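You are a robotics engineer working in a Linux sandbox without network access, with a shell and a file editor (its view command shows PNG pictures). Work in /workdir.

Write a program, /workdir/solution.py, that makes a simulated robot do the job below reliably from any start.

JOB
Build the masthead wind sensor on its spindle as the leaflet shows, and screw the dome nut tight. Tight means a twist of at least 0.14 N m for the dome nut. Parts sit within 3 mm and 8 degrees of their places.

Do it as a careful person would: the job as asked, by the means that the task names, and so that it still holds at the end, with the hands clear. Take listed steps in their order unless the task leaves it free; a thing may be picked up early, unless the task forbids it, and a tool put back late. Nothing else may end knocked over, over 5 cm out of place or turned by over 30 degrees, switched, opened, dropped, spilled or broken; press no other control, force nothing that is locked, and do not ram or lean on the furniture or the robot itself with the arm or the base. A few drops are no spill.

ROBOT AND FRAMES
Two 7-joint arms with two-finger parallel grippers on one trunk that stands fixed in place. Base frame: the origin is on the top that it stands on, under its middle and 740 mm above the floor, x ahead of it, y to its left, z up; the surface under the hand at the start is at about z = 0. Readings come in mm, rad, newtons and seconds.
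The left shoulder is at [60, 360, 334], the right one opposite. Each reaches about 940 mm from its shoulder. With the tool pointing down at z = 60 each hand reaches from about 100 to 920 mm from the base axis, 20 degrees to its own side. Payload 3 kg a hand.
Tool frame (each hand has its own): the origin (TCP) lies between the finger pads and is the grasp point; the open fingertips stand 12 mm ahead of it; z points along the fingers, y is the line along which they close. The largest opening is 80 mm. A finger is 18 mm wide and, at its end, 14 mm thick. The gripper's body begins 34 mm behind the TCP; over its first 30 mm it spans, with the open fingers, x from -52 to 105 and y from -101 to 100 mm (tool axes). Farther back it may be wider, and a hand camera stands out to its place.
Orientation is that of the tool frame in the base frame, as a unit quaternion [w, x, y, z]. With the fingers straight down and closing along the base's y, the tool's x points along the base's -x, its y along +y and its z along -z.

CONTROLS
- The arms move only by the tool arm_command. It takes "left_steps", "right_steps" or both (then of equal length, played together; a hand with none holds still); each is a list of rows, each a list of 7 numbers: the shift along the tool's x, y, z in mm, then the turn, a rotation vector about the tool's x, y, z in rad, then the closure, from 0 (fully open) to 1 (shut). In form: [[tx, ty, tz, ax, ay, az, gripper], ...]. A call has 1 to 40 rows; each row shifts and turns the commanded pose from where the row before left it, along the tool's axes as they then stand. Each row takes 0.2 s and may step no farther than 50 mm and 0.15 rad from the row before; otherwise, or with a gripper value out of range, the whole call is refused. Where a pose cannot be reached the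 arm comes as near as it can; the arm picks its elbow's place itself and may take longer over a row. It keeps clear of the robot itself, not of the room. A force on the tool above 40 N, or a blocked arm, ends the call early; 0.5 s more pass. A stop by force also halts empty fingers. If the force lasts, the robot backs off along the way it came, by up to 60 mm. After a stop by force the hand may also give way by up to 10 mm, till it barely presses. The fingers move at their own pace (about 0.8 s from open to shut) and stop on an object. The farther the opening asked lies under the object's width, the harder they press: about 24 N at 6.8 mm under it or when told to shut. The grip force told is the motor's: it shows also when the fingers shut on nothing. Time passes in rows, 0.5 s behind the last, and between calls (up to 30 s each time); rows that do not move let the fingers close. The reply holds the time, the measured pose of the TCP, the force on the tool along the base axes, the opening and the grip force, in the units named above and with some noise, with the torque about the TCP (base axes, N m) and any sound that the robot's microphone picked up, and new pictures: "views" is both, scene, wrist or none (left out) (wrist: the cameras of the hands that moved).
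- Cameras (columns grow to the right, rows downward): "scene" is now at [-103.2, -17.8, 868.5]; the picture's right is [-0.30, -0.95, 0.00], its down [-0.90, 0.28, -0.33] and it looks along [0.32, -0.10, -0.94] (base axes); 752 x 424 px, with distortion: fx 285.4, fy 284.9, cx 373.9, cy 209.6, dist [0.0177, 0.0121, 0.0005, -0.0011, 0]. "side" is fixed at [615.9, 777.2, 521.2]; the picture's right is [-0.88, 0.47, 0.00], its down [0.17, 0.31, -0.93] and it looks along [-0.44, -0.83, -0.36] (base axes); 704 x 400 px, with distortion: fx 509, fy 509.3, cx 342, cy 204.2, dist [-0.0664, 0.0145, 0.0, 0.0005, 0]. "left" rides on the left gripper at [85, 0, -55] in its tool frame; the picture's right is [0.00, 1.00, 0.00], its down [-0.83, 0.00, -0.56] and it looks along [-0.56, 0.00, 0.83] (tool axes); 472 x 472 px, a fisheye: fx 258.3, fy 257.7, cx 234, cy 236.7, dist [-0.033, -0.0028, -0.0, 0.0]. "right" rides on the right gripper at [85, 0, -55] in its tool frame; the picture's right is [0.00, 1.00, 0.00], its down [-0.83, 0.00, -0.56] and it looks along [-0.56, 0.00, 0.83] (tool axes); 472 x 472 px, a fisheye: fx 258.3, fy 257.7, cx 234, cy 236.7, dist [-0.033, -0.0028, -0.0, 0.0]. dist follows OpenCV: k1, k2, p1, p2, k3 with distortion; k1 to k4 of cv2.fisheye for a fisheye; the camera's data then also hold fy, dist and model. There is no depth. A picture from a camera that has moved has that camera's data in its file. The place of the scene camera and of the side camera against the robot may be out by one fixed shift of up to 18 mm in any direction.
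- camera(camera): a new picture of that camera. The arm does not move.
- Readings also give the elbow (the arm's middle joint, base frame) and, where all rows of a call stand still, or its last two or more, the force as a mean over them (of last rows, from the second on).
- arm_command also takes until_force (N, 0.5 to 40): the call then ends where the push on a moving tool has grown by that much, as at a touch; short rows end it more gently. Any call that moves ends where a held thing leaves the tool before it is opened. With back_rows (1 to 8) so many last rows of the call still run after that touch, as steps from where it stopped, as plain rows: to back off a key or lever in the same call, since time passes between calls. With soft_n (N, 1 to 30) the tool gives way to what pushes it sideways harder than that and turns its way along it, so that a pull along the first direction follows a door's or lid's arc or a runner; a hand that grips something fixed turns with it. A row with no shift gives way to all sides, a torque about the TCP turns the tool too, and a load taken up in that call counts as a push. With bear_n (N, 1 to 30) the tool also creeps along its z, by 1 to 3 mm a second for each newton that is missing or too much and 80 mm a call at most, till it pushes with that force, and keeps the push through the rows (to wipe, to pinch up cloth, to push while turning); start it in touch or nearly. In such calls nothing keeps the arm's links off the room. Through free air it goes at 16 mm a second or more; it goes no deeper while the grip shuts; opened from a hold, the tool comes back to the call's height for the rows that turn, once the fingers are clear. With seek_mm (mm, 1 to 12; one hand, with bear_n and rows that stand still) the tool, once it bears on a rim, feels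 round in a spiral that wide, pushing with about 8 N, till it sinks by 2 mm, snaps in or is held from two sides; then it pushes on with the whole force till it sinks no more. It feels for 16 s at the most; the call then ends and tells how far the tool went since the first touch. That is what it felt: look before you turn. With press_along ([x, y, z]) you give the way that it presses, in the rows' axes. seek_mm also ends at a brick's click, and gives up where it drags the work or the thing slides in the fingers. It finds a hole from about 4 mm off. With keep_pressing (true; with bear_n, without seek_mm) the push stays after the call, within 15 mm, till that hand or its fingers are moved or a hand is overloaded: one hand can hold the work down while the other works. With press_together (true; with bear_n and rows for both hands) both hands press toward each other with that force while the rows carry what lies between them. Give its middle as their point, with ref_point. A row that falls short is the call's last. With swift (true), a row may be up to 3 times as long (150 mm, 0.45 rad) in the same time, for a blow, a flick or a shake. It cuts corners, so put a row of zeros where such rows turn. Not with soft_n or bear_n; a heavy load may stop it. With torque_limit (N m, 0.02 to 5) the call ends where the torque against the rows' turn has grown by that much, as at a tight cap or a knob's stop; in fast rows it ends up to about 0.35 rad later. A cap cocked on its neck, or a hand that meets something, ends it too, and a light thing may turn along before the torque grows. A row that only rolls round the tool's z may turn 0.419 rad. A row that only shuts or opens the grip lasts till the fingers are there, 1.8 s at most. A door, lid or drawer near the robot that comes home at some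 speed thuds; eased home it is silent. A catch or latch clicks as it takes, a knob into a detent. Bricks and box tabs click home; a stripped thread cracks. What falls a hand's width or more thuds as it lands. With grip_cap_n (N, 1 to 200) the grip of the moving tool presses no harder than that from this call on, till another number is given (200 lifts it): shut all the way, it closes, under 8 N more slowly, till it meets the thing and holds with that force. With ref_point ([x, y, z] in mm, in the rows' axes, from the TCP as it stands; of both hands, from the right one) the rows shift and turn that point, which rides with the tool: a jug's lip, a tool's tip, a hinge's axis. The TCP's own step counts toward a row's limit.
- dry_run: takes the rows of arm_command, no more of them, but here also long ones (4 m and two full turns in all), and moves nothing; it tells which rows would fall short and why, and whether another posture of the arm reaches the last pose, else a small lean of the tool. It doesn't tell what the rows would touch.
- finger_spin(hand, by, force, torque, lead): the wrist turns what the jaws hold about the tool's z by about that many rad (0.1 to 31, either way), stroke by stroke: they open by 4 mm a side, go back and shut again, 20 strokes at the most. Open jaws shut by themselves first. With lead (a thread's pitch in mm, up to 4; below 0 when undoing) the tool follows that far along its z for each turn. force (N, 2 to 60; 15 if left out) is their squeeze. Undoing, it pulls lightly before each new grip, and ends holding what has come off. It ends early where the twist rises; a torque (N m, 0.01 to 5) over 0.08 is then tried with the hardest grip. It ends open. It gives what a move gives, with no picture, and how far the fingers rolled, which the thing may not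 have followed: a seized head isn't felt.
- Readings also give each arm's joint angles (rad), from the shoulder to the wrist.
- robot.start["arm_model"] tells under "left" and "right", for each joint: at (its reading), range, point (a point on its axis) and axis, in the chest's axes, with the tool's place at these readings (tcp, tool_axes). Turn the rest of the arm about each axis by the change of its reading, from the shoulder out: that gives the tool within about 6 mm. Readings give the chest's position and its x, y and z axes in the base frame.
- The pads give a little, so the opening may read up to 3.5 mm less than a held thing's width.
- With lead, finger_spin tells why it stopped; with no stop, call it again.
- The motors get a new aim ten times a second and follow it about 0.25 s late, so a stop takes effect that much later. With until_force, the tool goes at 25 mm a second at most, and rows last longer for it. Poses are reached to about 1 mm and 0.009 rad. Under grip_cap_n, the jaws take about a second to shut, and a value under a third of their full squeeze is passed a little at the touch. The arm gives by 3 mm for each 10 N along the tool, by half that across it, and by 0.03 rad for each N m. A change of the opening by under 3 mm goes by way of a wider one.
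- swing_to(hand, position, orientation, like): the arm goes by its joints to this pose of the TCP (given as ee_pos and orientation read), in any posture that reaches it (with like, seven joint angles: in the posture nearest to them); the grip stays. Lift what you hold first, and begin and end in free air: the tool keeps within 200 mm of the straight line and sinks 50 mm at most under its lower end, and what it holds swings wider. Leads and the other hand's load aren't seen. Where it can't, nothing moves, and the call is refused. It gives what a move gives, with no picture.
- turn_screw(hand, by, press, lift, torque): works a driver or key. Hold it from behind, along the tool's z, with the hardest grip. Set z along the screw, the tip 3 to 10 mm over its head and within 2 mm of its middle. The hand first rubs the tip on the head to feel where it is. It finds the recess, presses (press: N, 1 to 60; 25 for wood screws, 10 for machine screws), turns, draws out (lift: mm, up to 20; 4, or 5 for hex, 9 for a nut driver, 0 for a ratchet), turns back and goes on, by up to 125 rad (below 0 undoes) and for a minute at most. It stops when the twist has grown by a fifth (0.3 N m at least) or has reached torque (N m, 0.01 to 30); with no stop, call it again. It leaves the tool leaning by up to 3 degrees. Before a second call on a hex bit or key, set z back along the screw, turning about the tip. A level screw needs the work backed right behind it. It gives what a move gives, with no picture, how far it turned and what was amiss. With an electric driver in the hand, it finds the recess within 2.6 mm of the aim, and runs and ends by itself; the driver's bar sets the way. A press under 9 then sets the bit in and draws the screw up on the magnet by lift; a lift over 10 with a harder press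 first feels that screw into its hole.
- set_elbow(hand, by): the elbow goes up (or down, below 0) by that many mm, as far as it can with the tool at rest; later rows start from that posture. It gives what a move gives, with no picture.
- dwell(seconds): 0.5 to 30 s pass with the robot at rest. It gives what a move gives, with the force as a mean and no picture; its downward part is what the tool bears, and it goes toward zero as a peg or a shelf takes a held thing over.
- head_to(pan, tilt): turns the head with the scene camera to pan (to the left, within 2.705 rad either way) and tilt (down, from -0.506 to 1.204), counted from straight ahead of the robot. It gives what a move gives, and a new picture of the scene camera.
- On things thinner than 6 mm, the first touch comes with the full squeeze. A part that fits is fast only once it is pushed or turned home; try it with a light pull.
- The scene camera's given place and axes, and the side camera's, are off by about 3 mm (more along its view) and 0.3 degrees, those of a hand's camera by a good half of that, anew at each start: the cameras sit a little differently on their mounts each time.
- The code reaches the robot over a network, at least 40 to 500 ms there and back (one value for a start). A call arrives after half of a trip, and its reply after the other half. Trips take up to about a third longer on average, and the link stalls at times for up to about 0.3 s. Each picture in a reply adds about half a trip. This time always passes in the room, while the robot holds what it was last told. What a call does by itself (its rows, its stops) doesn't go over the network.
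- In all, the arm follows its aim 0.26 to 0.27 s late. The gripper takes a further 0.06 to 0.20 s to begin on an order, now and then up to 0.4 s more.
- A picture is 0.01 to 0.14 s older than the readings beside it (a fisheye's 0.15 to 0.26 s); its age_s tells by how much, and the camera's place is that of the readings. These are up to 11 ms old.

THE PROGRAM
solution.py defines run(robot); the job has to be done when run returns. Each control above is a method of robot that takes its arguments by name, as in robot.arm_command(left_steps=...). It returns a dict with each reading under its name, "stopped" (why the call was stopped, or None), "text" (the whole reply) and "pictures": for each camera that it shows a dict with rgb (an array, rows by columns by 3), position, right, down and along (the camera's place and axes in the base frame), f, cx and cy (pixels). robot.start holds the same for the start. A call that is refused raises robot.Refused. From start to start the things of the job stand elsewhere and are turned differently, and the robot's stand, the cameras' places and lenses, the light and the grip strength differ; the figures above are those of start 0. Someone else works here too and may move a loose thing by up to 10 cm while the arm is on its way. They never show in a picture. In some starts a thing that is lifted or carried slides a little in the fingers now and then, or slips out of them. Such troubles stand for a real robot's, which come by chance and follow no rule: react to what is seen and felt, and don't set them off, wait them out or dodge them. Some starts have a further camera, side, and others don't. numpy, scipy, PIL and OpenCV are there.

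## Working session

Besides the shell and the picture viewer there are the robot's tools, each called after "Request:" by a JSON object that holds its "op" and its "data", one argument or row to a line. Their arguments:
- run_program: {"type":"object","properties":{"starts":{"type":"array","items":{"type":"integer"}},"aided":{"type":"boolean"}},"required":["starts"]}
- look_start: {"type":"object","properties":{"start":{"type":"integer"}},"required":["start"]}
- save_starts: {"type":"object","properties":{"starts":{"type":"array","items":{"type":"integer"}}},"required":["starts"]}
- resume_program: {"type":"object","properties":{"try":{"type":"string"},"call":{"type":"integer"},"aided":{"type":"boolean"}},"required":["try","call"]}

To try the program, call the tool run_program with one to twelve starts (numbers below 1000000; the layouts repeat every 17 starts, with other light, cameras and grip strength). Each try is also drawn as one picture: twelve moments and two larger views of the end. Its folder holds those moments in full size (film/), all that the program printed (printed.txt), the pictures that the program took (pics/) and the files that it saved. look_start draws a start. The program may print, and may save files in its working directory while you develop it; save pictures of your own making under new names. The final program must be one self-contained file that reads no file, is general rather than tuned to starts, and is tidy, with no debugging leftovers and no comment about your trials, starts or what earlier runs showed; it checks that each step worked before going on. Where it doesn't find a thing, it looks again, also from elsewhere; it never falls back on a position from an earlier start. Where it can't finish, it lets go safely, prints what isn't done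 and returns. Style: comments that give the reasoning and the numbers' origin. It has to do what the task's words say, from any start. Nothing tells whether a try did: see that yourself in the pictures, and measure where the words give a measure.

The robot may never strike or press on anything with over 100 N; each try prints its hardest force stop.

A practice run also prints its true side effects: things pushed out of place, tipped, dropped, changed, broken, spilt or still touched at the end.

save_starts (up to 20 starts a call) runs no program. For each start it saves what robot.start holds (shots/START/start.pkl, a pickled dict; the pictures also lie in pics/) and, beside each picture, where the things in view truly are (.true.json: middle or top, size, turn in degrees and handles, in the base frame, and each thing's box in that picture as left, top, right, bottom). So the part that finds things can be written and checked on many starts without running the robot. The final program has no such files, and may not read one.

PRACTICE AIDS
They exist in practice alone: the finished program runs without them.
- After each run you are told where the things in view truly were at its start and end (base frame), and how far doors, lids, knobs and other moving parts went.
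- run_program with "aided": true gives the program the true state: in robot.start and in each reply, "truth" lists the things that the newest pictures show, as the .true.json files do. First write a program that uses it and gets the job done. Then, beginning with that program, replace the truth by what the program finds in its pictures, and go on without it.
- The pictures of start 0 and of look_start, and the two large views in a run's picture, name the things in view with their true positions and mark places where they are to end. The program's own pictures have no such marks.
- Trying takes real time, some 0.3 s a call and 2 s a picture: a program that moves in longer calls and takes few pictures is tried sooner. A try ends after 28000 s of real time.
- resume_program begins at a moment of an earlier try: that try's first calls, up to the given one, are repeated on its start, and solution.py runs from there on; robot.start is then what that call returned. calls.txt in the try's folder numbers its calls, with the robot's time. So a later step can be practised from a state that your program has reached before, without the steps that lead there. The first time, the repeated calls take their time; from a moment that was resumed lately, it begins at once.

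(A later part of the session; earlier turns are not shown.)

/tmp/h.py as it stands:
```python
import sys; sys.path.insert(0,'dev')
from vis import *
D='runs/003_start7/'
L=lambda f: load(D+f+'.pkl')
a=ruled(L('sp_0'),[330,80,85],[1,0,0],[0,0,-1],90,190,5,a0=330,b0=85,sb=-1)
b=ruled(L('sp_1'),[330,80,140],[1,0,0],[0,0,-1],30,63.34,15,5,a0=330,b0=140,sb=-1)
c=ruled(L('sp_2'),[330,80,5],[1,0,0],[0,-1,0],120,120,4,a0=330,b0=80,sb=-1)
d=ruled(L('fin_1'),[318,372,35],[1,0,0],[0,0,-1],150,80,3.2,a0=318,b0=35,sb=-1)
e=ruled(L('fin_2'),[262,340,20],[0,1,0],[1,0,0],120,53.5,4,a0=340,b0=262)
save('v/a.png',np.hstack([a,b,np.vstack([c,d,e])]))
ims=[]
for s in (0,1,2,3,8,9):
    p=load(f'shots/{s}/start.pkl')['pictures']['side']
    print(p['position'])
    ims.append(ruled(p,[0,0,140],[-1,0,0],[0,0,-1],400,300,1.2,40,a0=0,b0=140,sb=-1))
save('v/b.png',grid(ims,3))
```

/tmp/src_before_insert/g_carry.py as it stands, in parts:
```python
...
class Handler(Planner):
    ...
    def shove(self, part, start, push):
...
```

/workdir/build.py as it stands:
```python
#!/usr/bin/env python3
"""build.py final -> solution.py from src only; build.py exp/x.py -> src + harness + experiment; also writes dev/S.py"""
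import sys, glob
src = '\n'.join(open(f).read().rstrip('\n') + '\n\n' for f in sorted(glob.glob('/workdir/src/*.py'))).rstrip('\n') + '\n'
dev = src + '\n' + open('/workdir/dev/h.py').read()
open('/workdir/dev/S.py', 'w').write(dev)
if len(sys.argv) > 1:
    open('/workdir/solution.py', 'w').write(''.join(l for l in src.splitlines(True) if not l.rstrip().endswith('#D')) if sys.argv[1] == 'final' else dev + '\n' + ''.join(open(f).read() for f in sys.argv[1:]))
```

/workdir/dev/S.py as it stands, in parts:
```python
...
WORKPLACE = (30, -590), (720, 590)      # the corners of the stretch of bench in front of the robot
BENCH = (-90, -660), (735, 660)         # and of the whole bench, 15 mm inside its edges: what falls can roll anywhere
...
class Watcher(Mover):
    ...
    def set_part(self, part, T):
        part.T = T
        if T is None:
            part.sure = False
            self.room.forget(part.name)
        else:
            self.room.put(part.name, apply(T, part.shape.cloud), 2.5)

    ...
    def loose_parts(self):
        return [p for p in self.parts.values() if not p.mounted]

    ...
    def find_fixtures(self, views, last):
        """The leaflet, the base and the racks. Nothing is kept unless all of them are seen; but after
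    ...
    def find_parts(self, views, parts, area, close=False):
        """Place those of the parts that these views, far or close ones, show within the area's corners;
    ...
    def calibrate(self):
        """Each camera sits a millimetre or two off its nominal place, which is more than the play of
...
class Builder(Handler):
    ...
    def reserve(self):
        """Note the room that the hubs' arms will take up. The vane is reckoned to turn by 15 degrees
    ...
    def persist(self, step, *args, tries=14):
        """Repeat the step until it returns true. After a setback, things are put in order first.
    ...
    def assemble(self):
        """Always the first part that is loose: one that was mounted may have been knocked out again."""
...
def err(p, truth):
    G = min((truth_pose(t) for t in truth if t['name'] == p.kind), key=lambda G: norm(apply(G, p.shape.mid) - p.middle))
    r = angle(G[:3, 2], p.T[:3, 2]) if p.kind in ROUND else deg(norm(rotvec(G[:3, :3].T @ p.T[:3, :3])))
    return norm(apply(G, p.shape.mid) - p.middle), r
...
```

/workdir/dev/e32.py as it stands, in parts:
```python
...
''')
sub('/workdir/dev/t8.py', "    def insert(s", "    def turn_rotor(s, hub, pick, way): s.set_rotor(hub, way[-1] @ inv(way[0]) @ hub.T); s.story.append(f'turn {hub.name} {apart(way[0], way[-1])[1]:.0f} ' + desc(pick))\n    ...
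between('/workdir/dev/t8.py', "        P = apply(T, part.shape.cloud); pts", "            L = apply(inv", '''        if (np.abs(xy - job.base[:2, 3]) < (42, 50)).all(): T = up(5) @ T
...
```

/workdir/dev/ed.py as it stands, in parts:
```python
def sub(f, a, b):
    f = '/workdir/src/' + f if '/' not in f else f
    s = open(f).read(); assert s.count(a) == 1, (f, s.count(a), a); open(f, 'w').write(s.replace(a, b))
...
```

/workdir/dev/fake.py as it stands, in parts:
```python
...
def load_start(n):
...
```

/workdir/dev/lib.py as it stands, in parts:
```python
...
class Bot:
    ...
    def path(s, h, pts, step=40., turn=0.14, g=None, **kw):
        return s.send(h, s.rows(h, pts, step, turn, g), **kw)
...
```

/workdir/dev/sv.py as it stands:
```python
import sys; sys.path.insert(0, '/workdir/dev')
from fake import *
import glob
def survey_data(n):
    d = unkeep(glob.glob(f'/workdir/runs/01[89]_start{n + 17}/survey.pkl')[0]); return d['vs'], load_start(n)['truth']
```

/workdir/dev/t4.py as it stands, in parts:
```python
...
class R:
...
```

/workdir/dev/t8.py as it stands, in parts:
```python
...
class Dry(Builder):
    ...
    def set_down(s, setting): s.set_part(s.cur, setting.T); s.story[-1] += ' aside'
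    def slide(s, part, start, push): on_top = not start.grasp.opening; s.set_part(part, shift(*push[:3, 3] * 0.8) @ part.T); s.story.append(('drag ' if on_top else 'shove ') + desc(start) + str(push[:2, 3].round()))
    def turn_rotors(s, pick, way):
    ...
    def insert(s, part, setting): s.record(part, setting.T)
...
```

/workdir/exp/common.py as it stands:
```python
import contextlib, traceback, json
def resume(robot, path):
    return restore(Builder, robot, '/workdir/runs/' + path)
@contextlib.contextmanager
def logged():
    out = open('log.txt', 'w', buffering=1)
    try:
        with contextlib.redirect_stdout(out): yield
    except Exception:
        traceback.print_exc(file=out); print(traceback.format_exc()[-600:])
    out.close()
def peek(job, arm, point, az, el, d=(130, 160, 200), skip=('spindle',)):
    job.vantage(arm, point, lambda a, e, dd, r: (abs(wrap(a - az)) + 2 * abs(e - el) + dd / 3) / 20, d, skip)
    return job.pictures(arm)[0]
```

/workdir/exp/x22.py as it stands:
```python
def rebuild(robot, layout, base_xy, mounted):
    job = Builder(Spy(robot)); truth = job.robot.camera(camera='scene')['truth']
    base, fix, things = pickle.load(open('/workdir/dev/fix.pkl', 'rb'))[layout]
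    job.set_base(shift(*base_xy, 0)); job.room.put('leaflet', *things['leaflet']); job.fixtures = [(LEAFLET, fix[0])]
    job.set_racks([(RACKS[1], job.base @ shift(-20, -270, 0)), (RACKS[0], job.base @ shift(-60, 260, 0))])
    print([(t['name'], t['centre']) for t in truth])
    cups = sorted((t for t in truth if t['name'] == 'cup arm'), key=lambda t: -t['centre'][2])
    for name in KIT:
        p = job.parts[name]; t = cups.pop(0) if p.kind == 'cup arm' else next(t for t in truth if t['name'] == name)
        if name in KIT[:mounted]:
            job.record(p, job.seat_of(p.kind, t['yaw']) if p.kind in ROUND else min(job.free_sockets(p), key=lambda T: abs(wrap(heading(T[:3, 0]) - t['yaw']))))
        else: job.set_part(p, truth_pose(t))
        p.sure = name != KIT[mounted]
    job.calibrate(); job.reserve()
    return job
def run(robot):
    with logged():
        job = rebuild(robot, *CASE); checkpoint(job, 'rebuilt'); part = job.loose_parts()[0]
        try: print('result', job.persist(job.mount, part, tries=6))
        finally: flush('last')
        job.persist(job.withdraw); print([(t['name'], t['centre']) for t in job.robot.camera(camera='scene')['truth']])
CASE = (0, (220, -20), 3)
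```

```bash
cd /workdir && cp dev/keep/final_v4.py solution.py; cut -c1-260 runs/059_start102/log.txt; cat /tmp/r0.txt | cut -c1-230
```

```text
slide [ 94.9  262.96   7.97] left 0.0 [[ -0.22   0.82  -0.53]
 [ 99.67 249.86  31.6 ]] [ 0.  0. 45.] [-12.5  -21.65   0.  ]
REFUSED left 3 [-0.74  0.13  1.61  2.53 -0.51  2.05  0.16] [-0.23  0.64  1.19  2.86 -0.65  1.34  0.54] it found no way there; nothing moved
REFUSED left 2 [-0.48  0.35  1.4   2.7  -0.56  1.67  0.33] [-0.23  0.64  1.19  2.86 -0.65  1.34  0.54] it found no way there; nothing moved
REFUSED left 1 [-0.33  0.46  1.28  2.78 -0.58  1.49  0.41] [-0.23  0.64  1.19  2.86 -0.65  1.34  0.54] it found no way there; nothing moved
REFUSED left 0 [-0.25  0.52  1.22  2.82 -0.6   1.4   0.46] [-0.23  0.64  1.19  2.86 -0.65  1.34  0.54] it found no way there; nothing moved
Setback: no free way for the left arm
slide [ 94.9  262.96   7.97] left 0.0 [[ -0.22   0.82  -0.53]
 [ 99.67 249.86  31.6 ]] [ 0.  0. 45.] [-12.5  -21.65   0.  ]
REFUSED left 3 [-0.25  0.52  1.22  2.82 -0.6   1.4   0.46] [ 0.47  0.31  0.65  2.79 -0.32  1.34  0.23] it found no way there; nothing moved
REFUSED left 2 [-0.25  0.52  1.22  2.82 -0.6   1.4   0.46] [ 0.11  0.42  0.94  2.81 -0.46  1.37  0.34] it found no way there; nothing moved
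REFUSED left 1 [-0.25  0.52  1.22  2.82 -0.6   1.4   0.46] [-0.07  0.47  1.08  2.81 -0.53  1.38  0.4 ] it found no way there; nothing moved
REFUSED left 0 [-0.18  0.51  1.16  2.82 -0.57  1.4   0.43] [-0.07  0.47  1.08  2.81 -0.53  1.38  0.4 ] it found no way there; nothing moved
REFUSED left 3 [-0.16  0.54  1.25  2.68 -0.49  1.53  0.43] [ 0.52  0.33  0.66  2.79 -0.26  1.32  0.21] it found no way there; nothing moved
REFUSED left 2 [ 0.17  0.45  0.96  2.73 -0.38  1.43  0.33] [ 0.52  0.33  0.66  2.79 -0.26  1.32  0.21] it found no way there; nothing moved
REFUSED left 1 [ 0.36  0.38  0.8   2.77 -0.32  1.37  0.26] [ 0.52  0.33  0.66  2.79 -0.26  1.32  0.21] it found no way there; nothing moved
REFUSED left 0 [ 0.45  0.36  0.72  2.78 -0.29  1.34  0.23] [ 0.52  0.33  0.66  2.79 -0.26  1.32  0.21] it found no way there; nothing moved
REFUSED left 3 [ 0.47  0.36  0.76  2.63 -0.24  1.48  0.21] [ 1.19  0.14  0.08  2.9  -0.05  1.11  0.01] it found no way there; nothing moved
REFUSED left 2 [ 0.84  0.25  0.41  2.77 -0.14  1.29  0.11] [ 1.19  0.14  0.08  2.9  -0.05  1.11  0.01] it found no way there; nothing moved
REFUSED left 1 [ 1.01  0.2   0.24  2.83 -0.1   1.2   0.06] [ 1.19  0.14  0.08  2.9  -0.05  1.11  0.01] it found no way there; nothing moved
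REFUSED left 0 [ 1.08  0.17  0.18  2.87 -0.07  1.16  0.04] [ 1.19  0.14  0.08  2.9  -0.05  1.11  0.01] it found no way there; nothing moved
Setback: no free way for the left arm
slide [ 94.9  262.96   7.97] right 0.0 [[ -0.22   0.82  -0.53]
 [ 99.67 249.86  31.6 ]] [ 0.  0. 45.] [-12.5  -21.65   0.  ]
REFUSED right 3 [ 1.66 -0.24 -0.4   2.79  2.21  0.52  0.45] [ 1.79  0.56 -0.31  2.16  2.56  0.67  0.45] it found no way there; nothing moved
REFUSED right 2 [ 1.68  0.16 -0.32  2.48  2.38  0.59  0.45] [ 1.79  0.56 -0.31  2.16  2.56  0.67  0.45] it found no way there; nothing moved
REFUSED right 1 [ 1.69  0.35 -0.27  2.32  2.47  0.62  0.44] [ 1.79  0.56 -0.31  2.16  2.56  0.67  0.45] it found no way there; nothing moved
REFUSED right 0 [ 1.7   0.45 -0.25  2.24  2.52  0.64  0.43] [ 1.79  0.56 -0.31  2.16  2.56  0.67  0.45] it found no way there; nothing moved
Setback: no free way for the right arm
slide [ 94.9  262.96   7.97] right 0.0 [[ -0.22   0.82  -0.53]
 [ 99.67 249.86  31.6 ]] [ 0.  0. 45.] [-12.5  -21.65   0.  ]
REFUSED right 3 [ 1.7   0.45 -0.25  2.24  2.52  0.64  0.43] [ 0.96  0.62  0.5   2.09  2.63  0.45 -0.02] it found no way there; nothing moved
REFUSED right 2 [1.31 0.54 0.14 2.16 2.58 0.54 0.19] [ 0.96  0.62  0.5   2.09  2.63  0.45 -0.02] it found no way there; nothing moved
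REFUSED right 1 [1.13 0.58 0.33 2.12 2.61 0.49 0.08] [ 0.96  0.62  0.5   2.09  2.63  0.45 -0.02] it found no way there; nothing moved
REFUSED right 0 [1.04 0.6  0.41 2.11 2.63 0.47 0.02] [ 0.96  0.62  0.5   2.09  2.63  0.45 -0.02] it found no way there; nothing moved
Setback: no free way for the right arm
slide [ 94.9  262.96   7.97] right 0.0 [[ -0.22   0.82  -0.53]
 [ 99.67 249.86  31.6 ]] [ 0.  0. 45.] [-12.5  -21.65   0.  ]
REFUSED right 3 [1.04 0.6  0.41 2.11 2.63 0.47 0.02] [1.41 0.54 0.06 2.13 2.57 0.58 0.26] it found no way there; nothing moved
REFUSED right 2 [1.2  0.57 0.26 2.12 2.6  0.52 0.13] [1.41 0.54 0.06 2.13 2.57 0.58 0.26] it found no way there; nothing moved
REFUSED right 1 [1.29 0.56 0.17 2.13 2.58 0.55 0.19] [1.41 0.54 0.06 2.13 2.57 0.58 0.26] it found no way there; nothing moved
REFUSED right 0 [1.29 0.56 0.17 2.13 2.58 0.55 0.19] [1.35 0.55 0.12 2.13 2.58 0.56 0.23] it found no way there; nothing moved
Setback: no free way for the right arm
slide [ 94.9  262.96   7.97] right 0.0 [[ -0.22   0.82  -0.53]
 [ 99.67 249.86  31.6 ]] [ 0.  0. 45.] [-12.5  -21.65   0.  ]
REFUSED right 3 [1.29 0.56 0.17 2.13 2.58 0.55 0.19] [1.15 0.57 0.32 2.11 2.6  0.51 0.11] it found no way there; nothing moved
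REFUSED right 2 [1.29 0.56 0.17 2.13 2.58 0.55 0.19] [1.22 0.56 0.25 2.12 2.59 0.53 0.15] it found no way there; nothing moved
REFUSED right 1 [1.29 0.56 0.17 2.12 2.58 0.54 0.19] [1.22 0.56 0.25 2.12 2.59 0.53 0.15] it found no way there; nothing moved
REFUSED right 0 [1.29 0.56 0.17 2.12 2.58 0.54 0.19] [1.25 0.56 0.21 2.12 2.59 0.53 0.17] it found no way there; nothing moved
Setback: no free way for the right arm
slide [ 94.9  262.96   7.97] right 0.0 [[ -0.22   0.82  -0.53]
 [ 99.67 249.86  31.6 ]] [ 0.  0. 45.] [-12.5  -21.65   0.  ]
REFUSED right 3 [1.31 0.41 0.17 2.17 2.52 0.46 0.31] [ 1.58  0.54 -0.11  2.14  2.56  0.62  0.35] it found no way there; nothing moved
REFUSED right 2 [1.31 0.41 0.17 2.17 2.52 0.46 0.31] [1.45 0.47 0.03 2.16 2.54 0.54 0.33] it found no way there; nothing moved
REFUSED right 1 [1.31 0.41 0.17 2.17 2.52 0.46 0.31] [1.38 0.44 0.1  2.16 2.53 0.5  0.32] it found no way there; nothing moved
REFUSED right 0 [1.31 0.41 0.17 2.17 2.52 0.46 0.31] [1.35 0.43 0.14 2.16 2.52 0.48 0.32] it found no way there; nothing moved
REFUSED right 3 [1.26 0.23 0.19 2.35 2.46 0.48 0.37] [ 1.58  0.54 -0.11  2.14  2.56  0.62  0.35] it found no way there; nothing moved
REFUSED right 2 [1.38 0.39 0.08 2.24 2.51 0.54 0.35] [ 1.58  0.54 -0.11  2.14  2.56  0.62  0.35] it found no way there; nothing moved
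REFUSED right 1 [1.45 0.46 0.02 2.19 2.54 0.57 0.33] [ 1.58  0.54 -0.11  2.14  2.56  0.62  0.35] it found no way there; nothing moved
REFUSED right 0 [ 1.5   0.5  -0.04  2.17  2.56  0.6   0.33] [ 1.58  0.54 -0.11  2.14  2.56  0.62  0.35] it found no way there; nothing moved
Setback: no free way for the right arm
Setback: no hand gets at the spacer collar
result False
moved_0_102.pkl 0 spacer collar [ 95. 263.] False drag l32.2(l58 w-10)[-13. -22.] | shove r28.2(l27 w0)[68.  0.] | drag r23.2(l27 w-10)[ -6. -24.] | drag r22.0(l27 w-10)[ -0. -25.]  [30s]
moved_1_110.pkl 14 cup hub [171. 306.] False  Setback: no hand gets at the cup hub [24s]
moved_1_152.pkl 14 cup hub [ 68. 250.] True drag l28.8(l58 w-10)[ 18. -18.] | r3.1(l30 w43)-r2.5(l30 w43) aside | r0.8(l42 w43)-r1.6(l42 w43)  [13s]
moved_1_186.pkl 15 spacer collar [152. 424.] True drag l25.4(l58 w-10)[25.  0.] | shove l21.4(l45 w0)[ 34. -59.] | r4.7(l30 w38)-r3.0(l30 w38) aside | r0.1(l42 w38)-r1.2(l42 w38)  [17s]
moved_1_78.pkl 16 vane hub [ 63. 250.] True drag l29.7(l58 w-10)[ 18. -18.] | r3.1(l30 w43)-r2.7(l30 w43) aside | r0.1(l42 w43)-r0.9(l42 w43)  [14s]
moved_2_16.pkl 16 vane hub [148. 279.] True drag l16.2(l58 w-10)[ 22. -13.] | l2.7(l50 w43)-l1.2(l50 w43)  [7s]
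```

```bash
cd /workdir
rm -rf dev/keep/src_drag; mv src dev/keep/src_drag; cp -r dev/keep/src_v5a src; python3 - <<'E'
import sys; sys.path.insert(0,'dev')
from ed import *
sub('dev/t8.py', "def slide(s, part, start, push): on_top = not start.grasp.opening; s.set", "def shove(s, part, start, push, on_top=False): s.set")
sub('exp/x22.py', "CASE = (0, (220, -20), 3)", "CASE = (12, (270, 30), 7)")
sub('exp/x22.py', "        try: print('result', job.persist(job.mount, part, tries=6))", "        part.sure = True; job.set_part(part, None)\n        try: print('result', job.assemble(), job.twist)")
sub('exp/x22.py', "    job.calibrate(); job.reserve()", "    for a in job.arms: a.closure = float(np.clip(1 - a.opening / 80, 0, 1))\n    job.calibrate(); job.reserve()")
E
python3 build.py; cat > dev/t34.py <<'E'
"""survey regression on saved pictures, both areas"""
from sv import *
from t4 import R
for n in map(int, sys.argv[1:]):
    vs, truth = survey_data(n); job = Builder(R(load_start(n))); ok = job.find_fixtures(vs, False); out = f'{n} {len(vs)} {ok}'
    for area in (WORKPLACE, BENCH):
        for p in job.parts.values(): job.set_part(p, None)
        miss = job.find_parts(vs, job.loose_parts(), area); got = [p for p in job.parts.values() if p not in miss]
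        out += f' | miss {[p.name for p in miss]} worth {min(p.worth for p in got):.2f} err {np.max([err(p, truth) for p in got], 0)}'
    print(out, flush=True)
E
cd dev; export OMP_NUM_THREADS=1; (timeout 560 python3 t34.py 0 1 2 3 4 5 6 7 > /tmp/r0.txt 2>&1 &); timeout 560 python3 t34.py 8 9 10 11 12 13 14 15 16 > /tmp/r1.txt 2>&1; cat /tmp/r0.txt /tmp/r1.txt; cd ..; python3 build.py exp/common.py exp/x22.py
```

```text
0 6 True | miss [] worth 1.11 err [6.83 6.91] | miss [] worth 1.10 err [6.83 6.91]
1 6 True | miss [] worth 1.04 err [3.9  2.09] | miss [] worth 1.04 err [3.9  2.09]
2 6 True | miss [] worth 0.94 err [ 20.96 101.36] | miss [] worth 0.94 err [ 20.96 101.36]
3 6 True | miss [] worth 1.11 err [3.42 0.73] | miss [] worth 1.10 err [3.42 0.73]
4 6 True | miss [] worth 1.00 err [ 6.48 96.49] | miss [] worth 1.00 err [ 6.48 96.49]
5 6 True | miss [] worth 0.91 err [ 7.52 12.07] | miss [] worth 0.91 err [ 7.52 12.07]
6 6 True | miss [] worth 1.01 err [3.52 1.14] | miss [] worth 1.01 err [3.52 1.14]
7 6 True | miss [] worth 1.01 err [5.15 3.46] | miss [] worth 1.01 err [5.15 3.46]
8 6 True | miss [] worth 0.98 err [3.32 5.24] | miss [] worth 0.98 err [3.32 5.24]
9 6 True | miss [] worth 1.03 err [2.51 3.62] | miss [] worth 1.03 err [2.51 3.62]
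10 6 True | miss [] worth 1.07 err [1.48 1.12] | miss [] worth 1.07 err [1.48 1.12]
11 6 True | miss [] worth 1.00 err [5.03 5.19] | miss [] worth 1.01 err [5.03 5.19]
12 6 True | miss [] worth 0.93 err [4.74 9.55] | miss [] worth 0.93 err [4.74 9.55]
13 6 True | miss [] worth 1.02 err [3.68 2.95] | miss [] worth 1.01 err [3.68 2.95]
14 6 True | miss [] worth 0.73 err [11.24 42.43] | miss [] worth 0.73 err [11.24 42.43]
15 6 True | miss [] worth 1.08 err [2.79 1.08] | miss [] worth 1.08 err [2.79 1.08]
16 6 True | miss [] worth 0.99 err [3.45 7.73] | miss [] worth 0.99 err [3.45 7.73]
```

Request:
{"op": "resume_program", "data": {
  "try": "054_start114",
  "call": 444,
  "aided": true
}}

```text
start 114: the program ran to its end; ended at 1459 s after 212 calls; force stops 0; side effects: none; picture: runs/060_start114/film.png
truly, at the start (base frame, mm): vane hub middle [155.0, 46.0, 15.0], turned -151.0 degrees; spacer collar middle [321.0, -107.0, 8.0], turned 32.0 degrees; cup hub middle [192.0, -217.0, 15.0], turned 115.0 degrees; tail fin middle [268.0, 322.0, 34.0], turned 0.0 degrees; nose weight middle [378.0, 77.0, 7.0], turned -4.0 degrees; cup arm middle [234.0, -46.0, 7.0], turned -154.0 degrees; cup arm middle [139.0, -69.0, 7.0], turned -76.0 degrees; cup arm middle [441.0, -139.0, 7.0], turned 86.0 degrees; dome nut middle [98.0, 124.0, 11.0], turned -7.0 degrees; leaflet middle [596.0, -44.0, 133.0], turned -97.0 degrees
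truly, at the end (base frame, mm): vane hub middle [270.0, 30.0, 77.0], turned -91.0 degrees; spacer collar middle [270.0, 30.0, 99.0], turned -48.0 degrees; cup hub middle [270.0, 30.0, 122.0], turned 61.0 degrees; tail fin middle [272.0, 102.0, 88.0], turned 89.0 degrees; nose weight middle [269.0, -7.0, 80.0], turned -91.0 degrees; cup arm middle [288.0, -9.0, 130.0], turned -59.0 degrees; cup arm middle [295.0, 65.0, 130.0], turned 61.0 degrees; cup arm middle [227.0, 35.0, 130.0], turned -179.0 degrees; dome nut middle [270.0, 30.0, 147.0], turned -126.0 degrees
```

```bash
cd /workdir && cp dev/keep/final_v4.py solution.py; cut -c1-200 runs/060_start114/log.txt | grep -v "spin \|^[0-9.]* \[{"
```

```text
[('vane hub', [270.0, 30.0, 77.0]), ('spacer collar', [270.0, 30.0, 99.0]), ('cup hub', [270.0, 30.0, 122.0]), ('tail fin', [272.0, 103.0, 88.0]), ('nose weight', [269.0, -7.0, 80.0]), ('cup arm', [28
cal left 4 0.86 [270.05  29.92] [ 0.3  -0.57 -2.21] [ 0.03  0.06 -0.01]
cal right 4 0.88 [270.05  29.96] [0.4  0.27 1.03] [-0.04  0.12  0.  ]
== checkpoint rebuilt at call 32 clock 915.6
rotor vane hub d=[ 0.01 -0.07 -0.95] r=[-0.2  0.  -0.3] -91.3 0.53
rotor cup hub d=[ 0.25  0.74 -0.63] r=[ 1.3 -1.2  0.3] 61.3 0.53
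placed cup arm 3 d=[-1.4  -0.03  1.33] r=[-1.1  5.9 -1. ] 0.17
search dome nut [ 98. 124.] 1.23 missing ['cup arm 3']
search cup arm 3 [  41. -165.] 1.14; dome nut [ 98. 124.] 1.23 missing []
plan cup arm 3 left 1.8 right 0.6
hover cup arm 3 left d=[-0.54 -0.69 -0.66] r=[1.6 0.6 0.4] 0.68
shut left cup arm 3 34.6 36.5 0
held cup arm 3 2 d=[-0.04  0.4  -1.22] r=[-1.  -1.1 -0.3] 0.79
shut right cup arm 3 7.2 7.4 0
held cup arm 3 2 d=[ 1.59  0.   -1.08] r=[0.  1.1 0. ] 0.65
rotor vane hub d=[0.02 0.29 0.25] r=[ 0.1 -0.2  0.3] -91.0 0.61
rotor cup hub d=[-0.29  0.14 -0.08] r=[-0.5  0.9 -0. ] 61.3 0.55
   [150] arm_command stopped: stopped in row 13 (right hand): the force on the tool changed by as much as was asked; the commanded pose now lies on the row's line, as far along as the tool got
down cup arm 3 d=[-0.05  1.21 16.29] r=[0.1 0.  0.1] [-0.1  0.2  1.5]
   [151] arm_command stopped: stopped in row 4 (right hand): it sank and bears again, or is held from two sides; the commanded pose is now the measured one
   [152] arm_command stopped: stopped in row 2 (right hand): the force on the tool changed by as much as was asked; the commanded pose now lies on the row's line, as far along as the tool got
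sought cup arm 3 d=[-1.   -1.7   2.39] r=[-1.   0.2 -0.1] [ 0.4 -0.1  1.2]
rotor vane hub d=[-0.11  0.07  0.57] r=[ 0.1 -0.   0.1] -90.9 0.64
rotor cup hub d=[ 0.12 -0.13 -0.09] r=[-0.2 -0.1  0.7] 61.9 0.57
placed cup arm 3 d=[-0.67 -0.7   0.63] r=[-2.4  4.1 -0.4] 0.76
placed cup arm 1 d=[-0.05 -0.17  0.79] r=[3.8 1.1 0.8] 0.72
placed cup arm 2 d=[-0.18  0.47  1.18] r=[ 1.1 -2.9  0.9] 0.71
The cup arm 3 is mounted.
== checkpoint cuparm3 at call 157 clock 1177.7
plan dome nut right 0.7 right 0.1
hover dome nut right d=[ 0.04 -0.5   0.13] r=[-0.4  0.  -0.3] 0.66
shut right dome nut 34.4 36.4 0
held dome nut 2 d=[-0.4   0.56  0.25] r=[ 0.9 -0.   0. ] 0.51
   [177] arm_command stopped: stopped in row 8 (right hand): the force on the tool changed by as much as was asked; the commanded pose now lies on the row's line, as far along as the tool got
down dome nut d=[ 0.25  0.65 -0.45] r=[-0.1 -0.2  0.2] [-1.   0.7  0.2]
== checkpoint nut_on at call 177 clock 1217.5
twists [0.18 0.24 0.18 0.45] [{'centre': [270.0, 30.0, 147.0], 'yaw': -126.0, 'tilt': 0}] [{'centre': [270.0, 30.0, 122.0], 'yaw': 61.0, 'tilt': 0}] [{'centre': [270.0, 30.0, 77.0], 'yaw': -91.0, 'til
== checkpoint tight at call 196 clock 1423.2
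rotor vane hub d=[ 0.65 -0.4  -1.31] r=[ 0.3  0.3 -0.4] -91.4 0.52
rotor cup hub d=[ 0.05 -0.21  0.05] r=[-0.4 -0.2 -0.2] 61.7 0.59
placed dome nut d=[ 0.28 -0.15  0.2 ] r=[-0.4 -0.2  0.1] 0.64
result True 0.45
[('vane hub', [270.0, 30.0, 77.0]), ('spacer collar', [270.0, 30.0, 99.0]), ('cup hub', [270.0, 30.0, 122.0]), ('tail fin', [272.0, 102.0, 88.0]), ('nose weight', [269.0, -7.0, 80.0]), ('cup arm', [28
```

```bash
cd /workdir && python3 build.py final && python3 -m py_compile solution.py && md5sum solution.py && cp solution.py dev/keep/final_v5.py && wc solution.py && awk 'length>130' solution.py | wc -l && grep -n '#D\|truth\|open(\|imwrite\|pickle' solution.py; diff dev/keep/final_v4.py solution.py
```

```text
d1f4c888300af6a0d9ea53fdfcecc827  solution.py
  2186  16377 123917 solution.py
0
546a547,551
>     def has_room(self, shape, T):
>         """Whether most of a thing at pose T would lie off the known things."""
>         mask = self.outline(shape.solids, T, self.free.shape, self.low)
>         return (mask * self.free).sum() > 0.5 * mask.sum()
> 
967c972,973
< BENCH = (30, -590), (720, 590)       # the corners of the stretch of bench that is searched
---
> WORKPLACE = (30, -590), (720, 590)      # the corners of the stretch of bench in front of the robot
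> BENCH = (-90, -660), (735, 660)         # and of the whole bench, 15 mm inside its edges: what falls can roll anywhere
992a999
>             part.sure = False
1046c1053
<         """Pictures of a point by the nearer hand, one for each wished elevation, from sides well apart."""
---
>         """Pictures of a point by the nearer hand, one for each wished elevation, from sides well apart; or None."""
1058c1065
<         raise Setback('no place to look from')
---
>         return None
1064c1071
<         plan, half_turn, found = BenchPlan(views, *BENCH), np.arange(-90, 90, 5), []
---
>         plan, half_turn, found = BenchPlan(views, *WORKPLACE), np.arange(-90, 90, 5), []
1110c1117
<                 if share + score > best[0]:
---
>                 if share + score > best[0] and plan.has_room(SHAPES[kind], T):      # a fit can slide onto a neighbour
1114,1119c1121,1125
<     def find_parts(self, views, parts, around=None, reach=0.):
<         """Place those of the parts that these views show, on the whole bench or (from close views)
<         within reach of a point; return the others. In shade white passes for grey and grey for black,
<         so the most certain part is placed first, and its spot is then closed to the others."""
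<         close = around is not None
<         plan = BenchPlan(views, *((around[:2] - reach, around[:2] + reach) if close else BENCH), self.blockers(*parts))
---
>     def find_parts(self, views, parts, area, close=False):
>         """Place those of the parts that these views, far or close ones, show within the area's corners;
>         return the others. In shade white passes for grey and grey for black, so the most certain
>         part is placed first, and its spot is then closed to the others."""
>         plan = BenchPlan(views, *area, self.blockers(*parts))
1165c1171
<         """Look over the whole bench from 270 mm up, and for what is missing again from other spots.
---
>         """Look over the workplace from 270 mm up, and for what is missing over the whole bench, from other spots.
1170,1171c1176,1177
<             for spots in (((400, 150, 85, 270), (500, 360, 85, 270), (280, 400, 85, 270), (170, 130, 85, 270)),
<                           ((620, 400, 70, 330), (300, 540, 85, 330), (60, 190, 85, 330), (330, 30, 85, 300))):
---
>             for area, spots in ((WORKPLACE, ((400, 150, 85, 270), (500, 360, 85, 270), (280, 400, 85, 270), (170, 130, 85, 270))),
>                                 (BENCH, ((620, 400, 70, 330), (300, 540, 85, 330), (60, 190, 85, 330), (330, 30, 85, 300)))):
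1173,1174c1179,1180
<                 missing = self.find_parts(views, parts)
<                 if not missing and min(p.worth for p in parts) > 0.8:
---
>                 missing = self.find_parts(views, parts, area)
>                 if not missing and min(p.worth for p in parts) > 0.9:
1214a1221,1222
>         if views is None:
>             return part.sure
1216c1224
<         for p in self.find_parts(views, [part, *others], point, 150.):
---
>         for p in self.find_parts(views, [part, *others], (point[:2] - 150, point[:2] + 150), close=True):
1841c1849,1852
<         return self.close_ups(point, (28, 15), ('spindle', *(p.name for p in self.parts.values() if self.on_spindle(p))))
---
>         views = self.close_ups(point, (28, 15), ('spindle', *(p.name for p in self.parts.values() if self.on_spindle(p))))
>         if views is None:
>             raise Setback('no place to look at the spindle from')
>         return views
1994a2006,2007
>         if plan and not mover.sure:
>             return self.locate(mover)
```

```bash
cd /workdir && md5sum solution.py dev/keep/final_v5.py && ls runs 2>/dev/null | tail -3; ls
```

```text
d1f4c888300af6a0d9ea53fdfcecc827  solution.py
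d1f4c888300af6a0d9ea53fdfcecc827  dev/keep/final_v5.py
058_start102
059_start102
060_start114
__pycache__
build.py
dev
exp
pics
runs
shots
solution.py
src
start0
v
```

Request:
{"op": "run_program", "data": {
  "starts": [117,118,120,121,122,123]
}}

```text
start 117: the program ran to its end; ended at 957 s after 458 calls; force stops 0; side effects: none; picture: runs/061_start117/film.png
truly, at the start (base frame, mm): vane hub middle [206.0, 216.0, 15.0], turned 62.0 degrees; spacer collar middle [196.0, 386.0, 8.0], turned -169.0 degrees; cup hub middle [452.0, -120.0, 15.0], turned 106.0 degrees; tail fin middle [318.0, 372.0, 34.0], turned 0.0 degrees; nose weight middle [328.0, 210.0, 7.0], turned -1.0 degrees; cup arm middle [385.0, -141.0, 7.0], turned 149.0 degrees; cup arm middle [305.0, -309.0, 7.0], turned 95.0 degrees; cup arm middle [343.0, -83.0, 7.0], turned -91.0 degrees; dome nut middle [268.0, -32.0, 11.0], turned 135.0 degrees; leaflet middle [621.0, 32.0, 133.0], turned -93.0 degrees
truly, at the end (base frame, mm): vane hub middle [320.0, 80.0, 77.0], turned 99.0 degrees; spacer collar middle [320.0, 80.0, 99.0], turned -88.0 degrees; cup hub middle [320.0, 80.0, 122.0], turned 179.0 degrees; tail fin middle [309.0, 151.0, 88.0], turned 99.0 degrees; nose weight middle [326.0, 43.0, 80.0], turned -81.0 degrees; cup arm middle [347.0, 114.0, 130.0], turned 59.0 degrees; cup arm middle [336.0, 40.0, 130.0], turned -61.0 degrees; cup arm middle [277.0, 87.0, 130.0], turned 179.0 degrees; dome nut middle [320.0, 80.0, 147.0], turned 135.0 degrees
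The vane hub is mounted.
The nose weight is mounted.
The tail fin is mounted.
The nose weight is mounted.
The spacer collar is mounted.
The cup hub is mounted.
Setback: the cup arm 1 slipped in the fingers
The cup arm 1 is mounted.
The cup arm 2 is mounted.
The cup arm 3 is mounted.
The sensor is built; the dome nut is tight at 0.36 N m.

start 118: the program ran to its end; ended at 1231 s after 500 calls; force stops 0; side effects: none; picture: runs/061_start118/film.png
truly, at the start (base frame, mm): vane hub middle [114.0, 206.0, 15.0], turned -165.0 degrees; spacer collar middle [190.0, 143.0, 8.0], turned -69.0 degrees; cup hub middle [447.0, -146.0, 15.0], turned 47.0 degrees; tail fin middle [318.0, 272.0, 34.0], turned 0.0 degrees; nose weight middle [373.0, 117.0, 7.0], turned 159.0 degrees; cup arm middle [500.0, 6.0, 7.0], turned 85.0 degrees; cup arm middle [150.0, -12.0, 7.0], turned 45.0 degrees; cup arm middle [389.0, 25.0, 7.0], turned 173.0 degrees; dome nut middle [356.0, -166.0, 11.0], turned -151.0 degrees; leaflet middle [637.0, 0.0, 133.0], turned -98.0 degrees
truly, at the end (base frame, mm): vane hub middle [320.0, -20.0, 77.0], turned -94.0 degrees; spacer collar middle [320.0, -20.0, 99.0], turned -72.0 degrees; cup hub middle [320.0, -20.0, 122.0], turned 58.0 degrees; tail fin middle [325.0, 52.0, 88.0], turned 86.0 degrees; nose weight middle [317.0, -58.0, 80.0], turned -94.0 degrees; cup arm middle [278.0, -12.0, 130.0], turned 178.0 degrees; cup arm middle [335.0, -60.0, 130.0], turned -62.0 degrees; cup arm middle [348.0, 14.0, 130.0], turned 58.0 degrees; dome nut middle [320.0, -20.0, 147.0], turned -71.0 degrees
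The vane hub is mounted.
The nose weight is mounted.
The tail fin is mounted.
Setback: the spacer collar is not where it was
The spacer collar is mounted.
The cup hub is mounted.
The cup arm 1 is mounted.
The cup arm 2 is mounted.
The cup arm 3 is mounted.
The sensor is built; the dome nut is tight at 0.33 N m.

start 120: the program ran to its end; ended at 931 s after 432 calls; force stops 0; side effects: none; picture: runs/061_start120/film.png
truly, at the start (base frame, mm): vane hub middle [176.0, 187.0, 15.0], turned 12.0 degrees; spacer collar middle [425.0, 21.0, 8.0], turned 177.0 degrees; cup hub middle [282.0, -142.0, 15.0], turned -109.0 degrees; tail fin middle [318.0, 272.0, 34.0], turned 0.0 degrees; nose weight middle [313.0, 196.0, 7.0], turned 19.0 degrees; cup arm middle [458.0, -57.0, 7.0], turned 129.0 degrees; cup arm middle [321.0, 38.0, 8.0], turned 65.0 degrees; cup arm middle [402.0, -395.0, 7.0], turned 49.0 degrees; dome nut middle [182.0, -138.0, 11.0], turned -6.0 degrees; leaflet middle [633.0, -70.0, 133.0], turned -99.0 degrees
truly, at the end (base frame, mm): vane hub middle [320.0, -20.0, 77.0], turned 90.0 degrees; spacer collar middle [320.0, -20.0, 99.0], turned 18.0 degrees; cup hub middle [320.0, -20.0, 122.0], turned -62.0 degrees; tail fin middle [320.0, 53.0, 88.0], turned 90.0 degrees; nose weight middle [320.0, -57.0, 80.0], turned -90.0 degrees; cup arm middle [335.0, -60.0, 130.0], turned -62.0 degrees; cup arm middle [278.0, -13.0, 130.0], turned 178.0 degrees; cup arm middle [348.0, 14.0, 130.0], turned 58.0 degrees; dome nut middle [320.0, -20.0, 147.0], turned 34.0 degrees
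The vane hub is mounted.
The nose weight is mounted.
The tail fin is mounted.
The spacer collar is mounted.
The cup hub is mounted.
The cup arm 1 is mounted.
The cup arm 2 is mounted.
The cup arm 3 is mounted.
The sensor is built; the dome nut is tight at 0.34 N m.

start 121: the program ran to its end; ended at 896 s after 412 calls; force stops 0; side effects: none; picture: runs/061_start121/film.png
truly, at the start (base frame, mm): vane hub middle [274.0, -157.0, 15.0], turned 32.0 degrees; spacer collar middle [132.0, 164.0, 8.0], turned 140.0 degrees; cup hub middle [461.0, 19.0, 15.0], turned 30.0 degrees; tail fin middle [318.0, 272.0, 34.0], turned 0.0 degrees; nose weight middle [380.0, 96.0, 7.0], turned 94.0 degrees; cup arm middle [166.0, -50.0, 7.0], turned -17.0 degrees; cup arm middle [371.0, -185.0, 7.0], turned -31.0 degrees; cup arm middle [171.0, -97.0, 7.0], turned 151.0 degrees; dome nut middle [439.0, 176.0, 11.0], turned 133.0 degrees; leaflet middle [648.0, -41.0, 133.0], turned -85.0 degrees
truly, at the end (base frame, mm): vane hub middle [320.0, -20.0, 77.0], turned 90.0 degrees; spacer collar middle [320.0, -20.0, 99.0], turned -100.0 degrees; cup hub middle [320.0, -20.0, 122.0], turned 56.0 degrees; tail fin middle [320.0, 52.0, 88.0], turned 90.0 degrees; nose weight middle [320.0, -58.0, 80.0], turned -90.0 degrees; cup arm middle [278.0, -12.0, 130.0], turned 176.0 degrees; cup arm middle [348.0, 12.0, 130.0], turned 56.0 degrees; cup arm middle [334.0, -61.0, 130.0], turned -64.0 degrees; dome nut middle [320.0, -20.0, 147.0], turned 49.0 degrees
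The vane hub is mounted.
The nose weight is mounted.
The tail fin is mounted.
The spacer collar is mounted.
The cup hub is mounted.
The cup arm 1 is mounted.
The cup arm 2 is mounted.
The cup arm 3 is mounted.
The sensor is built; the dome nut is tight at 0.44 N m.

start 122: the program ran to its end; ended at 1125 s after 508 calls; force stops 0; side effects: none; picture: runs/061_start122/film.png
truly, at the start (base frame, mm): vane hub middle [312.0, 202.0, 15.0], turned 174.0 degrees; spacer collar middle [321.0, 304.0, 8.0], turned 101.0 degrees; cup hub middle [272.0, -36.0, 15.0], turned -82.0 degrees; tail fin middle [318.0, 372.0, 34.0], turned 0.0 degrees; nose weight middle [393.0, 230.0, 7.0], turned 167.0 degrees; cup arm middle [208.0, 122.0, 7.0], turned 59.0 degrees; cup arm middle [72.0, -133.0, 7.0], turned -114.0 degrees; cup arm middle [445.0, 12.0, 7.0], turned 161.0 degrees; dome nut middle [351.0, -52.0, 11.0], turned -75.0 degrees; leaflet middle [673.0, 56.0, 133.0], turned -93.0 degrees
truly, at the end (base frame, mm): vane hub middle [320.0, 80.0, 77.0], turned 97.0 degrees; spacer collar middle [320.0, 80.0, 99.0], turned 20.0 degrees; cup hub middle [320.0, 80.0, 122.0], turned -57.0 degrees; tail fin middle [310.0, 151.0, 88.0], turned 97.0 degrees; nose weight middle [325.0, 43.0, 80.0], turned -83.0 degrees; cup arm middle [277.0, 83.0, 130.0], turned -177.0 degrees; cup arm middle [344.0, 115.0, 130.0], turned 63.0 degrees; cup arm middle [339.0, 41.0, 130.0], turned -57.0 degrees; dome nut middle [320.0, 80.0, 147.0], turned 176.0 degrees
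The vane hub is mounted.
The nose weight is mounted.
The tail fin is mounted.
The spacer collar is mounted.
The cup hub is mounted.
The cup arm 1 is mounted.
The cup arm 2 is mounted.
The cup arm 1 is mounted.
The cup arm 3 is mounted.
Setback: the dome nut is not where it was
Setback: the dome nut sits askew in the fingers
The sensor is built; the dome nut is tight at 0.40 N m.

start 123: the program ran to its end; ended at 1304 s after 642 calls; force stops 0; side effects: none; picture: runs/061_start123/film.png
truly, at the start (base frame, mm): vane hub middle [354.0, -150.0, 15.0], turned 98.0 degrees; spacer collar middle [245.0, 153.0, 8.0], turned 141.0 degrees; cup hub middle [137.0, -2.0, 15.0], turned 146.0 degrees; tail fin middle [268.0, 322.0, 34.0], turned 0.0 degrees; nose weight middle [228.0, 35.0, 12.0], turned 34.0 degrees; cup arm middle [344.0, 193.0, 7.0], turned 124.0 degrees; cup arm middle [221.0, -264.0, 7.0], turned 114.0 degrees; cup arm middle [310.0, -92.0, 7.0], turned 98.0 degrees; dome nut middle [374.0, -8.0, 11.0], turned -88.0 degrees; leaflet middle [561.0, -93.0, 133.0], turned -95.0 degrees
truly, at the end (base frame, mm): vane hub middle [270.0, 30.0, 77.0], turned 93.0 degrees; spacer collar middle [270.0, 30.0, 99.0], turned -125.0 degrees; cup hub middle [270.0, 30.0, 122.0], turned 55.0 degrees; tail fin middle [266.0, 102.0, 88.0], turned 93.0 degrees; nose weight middle [272.0, -7.0, 80.0], turned -87.0 degrees; cup arm middle [228.0, 39.0, 130.0], turned 175.0 degrees; cup arm middle [298.0, 63.0, 130.0], turned 55.0 degrees; cup arm middle [283.0, -11.0, 130.0], turned -65.0 degrees; dome nut middle [270.0, 30.0, 147.0], turned -168.0 degrees
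The vane hub is mounted.
The nose weight is mounted.
The tail fin is mounted.
The spacer collar is mounted.
The cup hub is mounted.
The cup arm 1 is mounted.
Setback: the fingers did not close on the cup arm 2 as planned
The cup arm 2 is mounted.
The cup arm 3 is mounted.
The sensor is built; the dome nut is tight at 0.42 N m.
```

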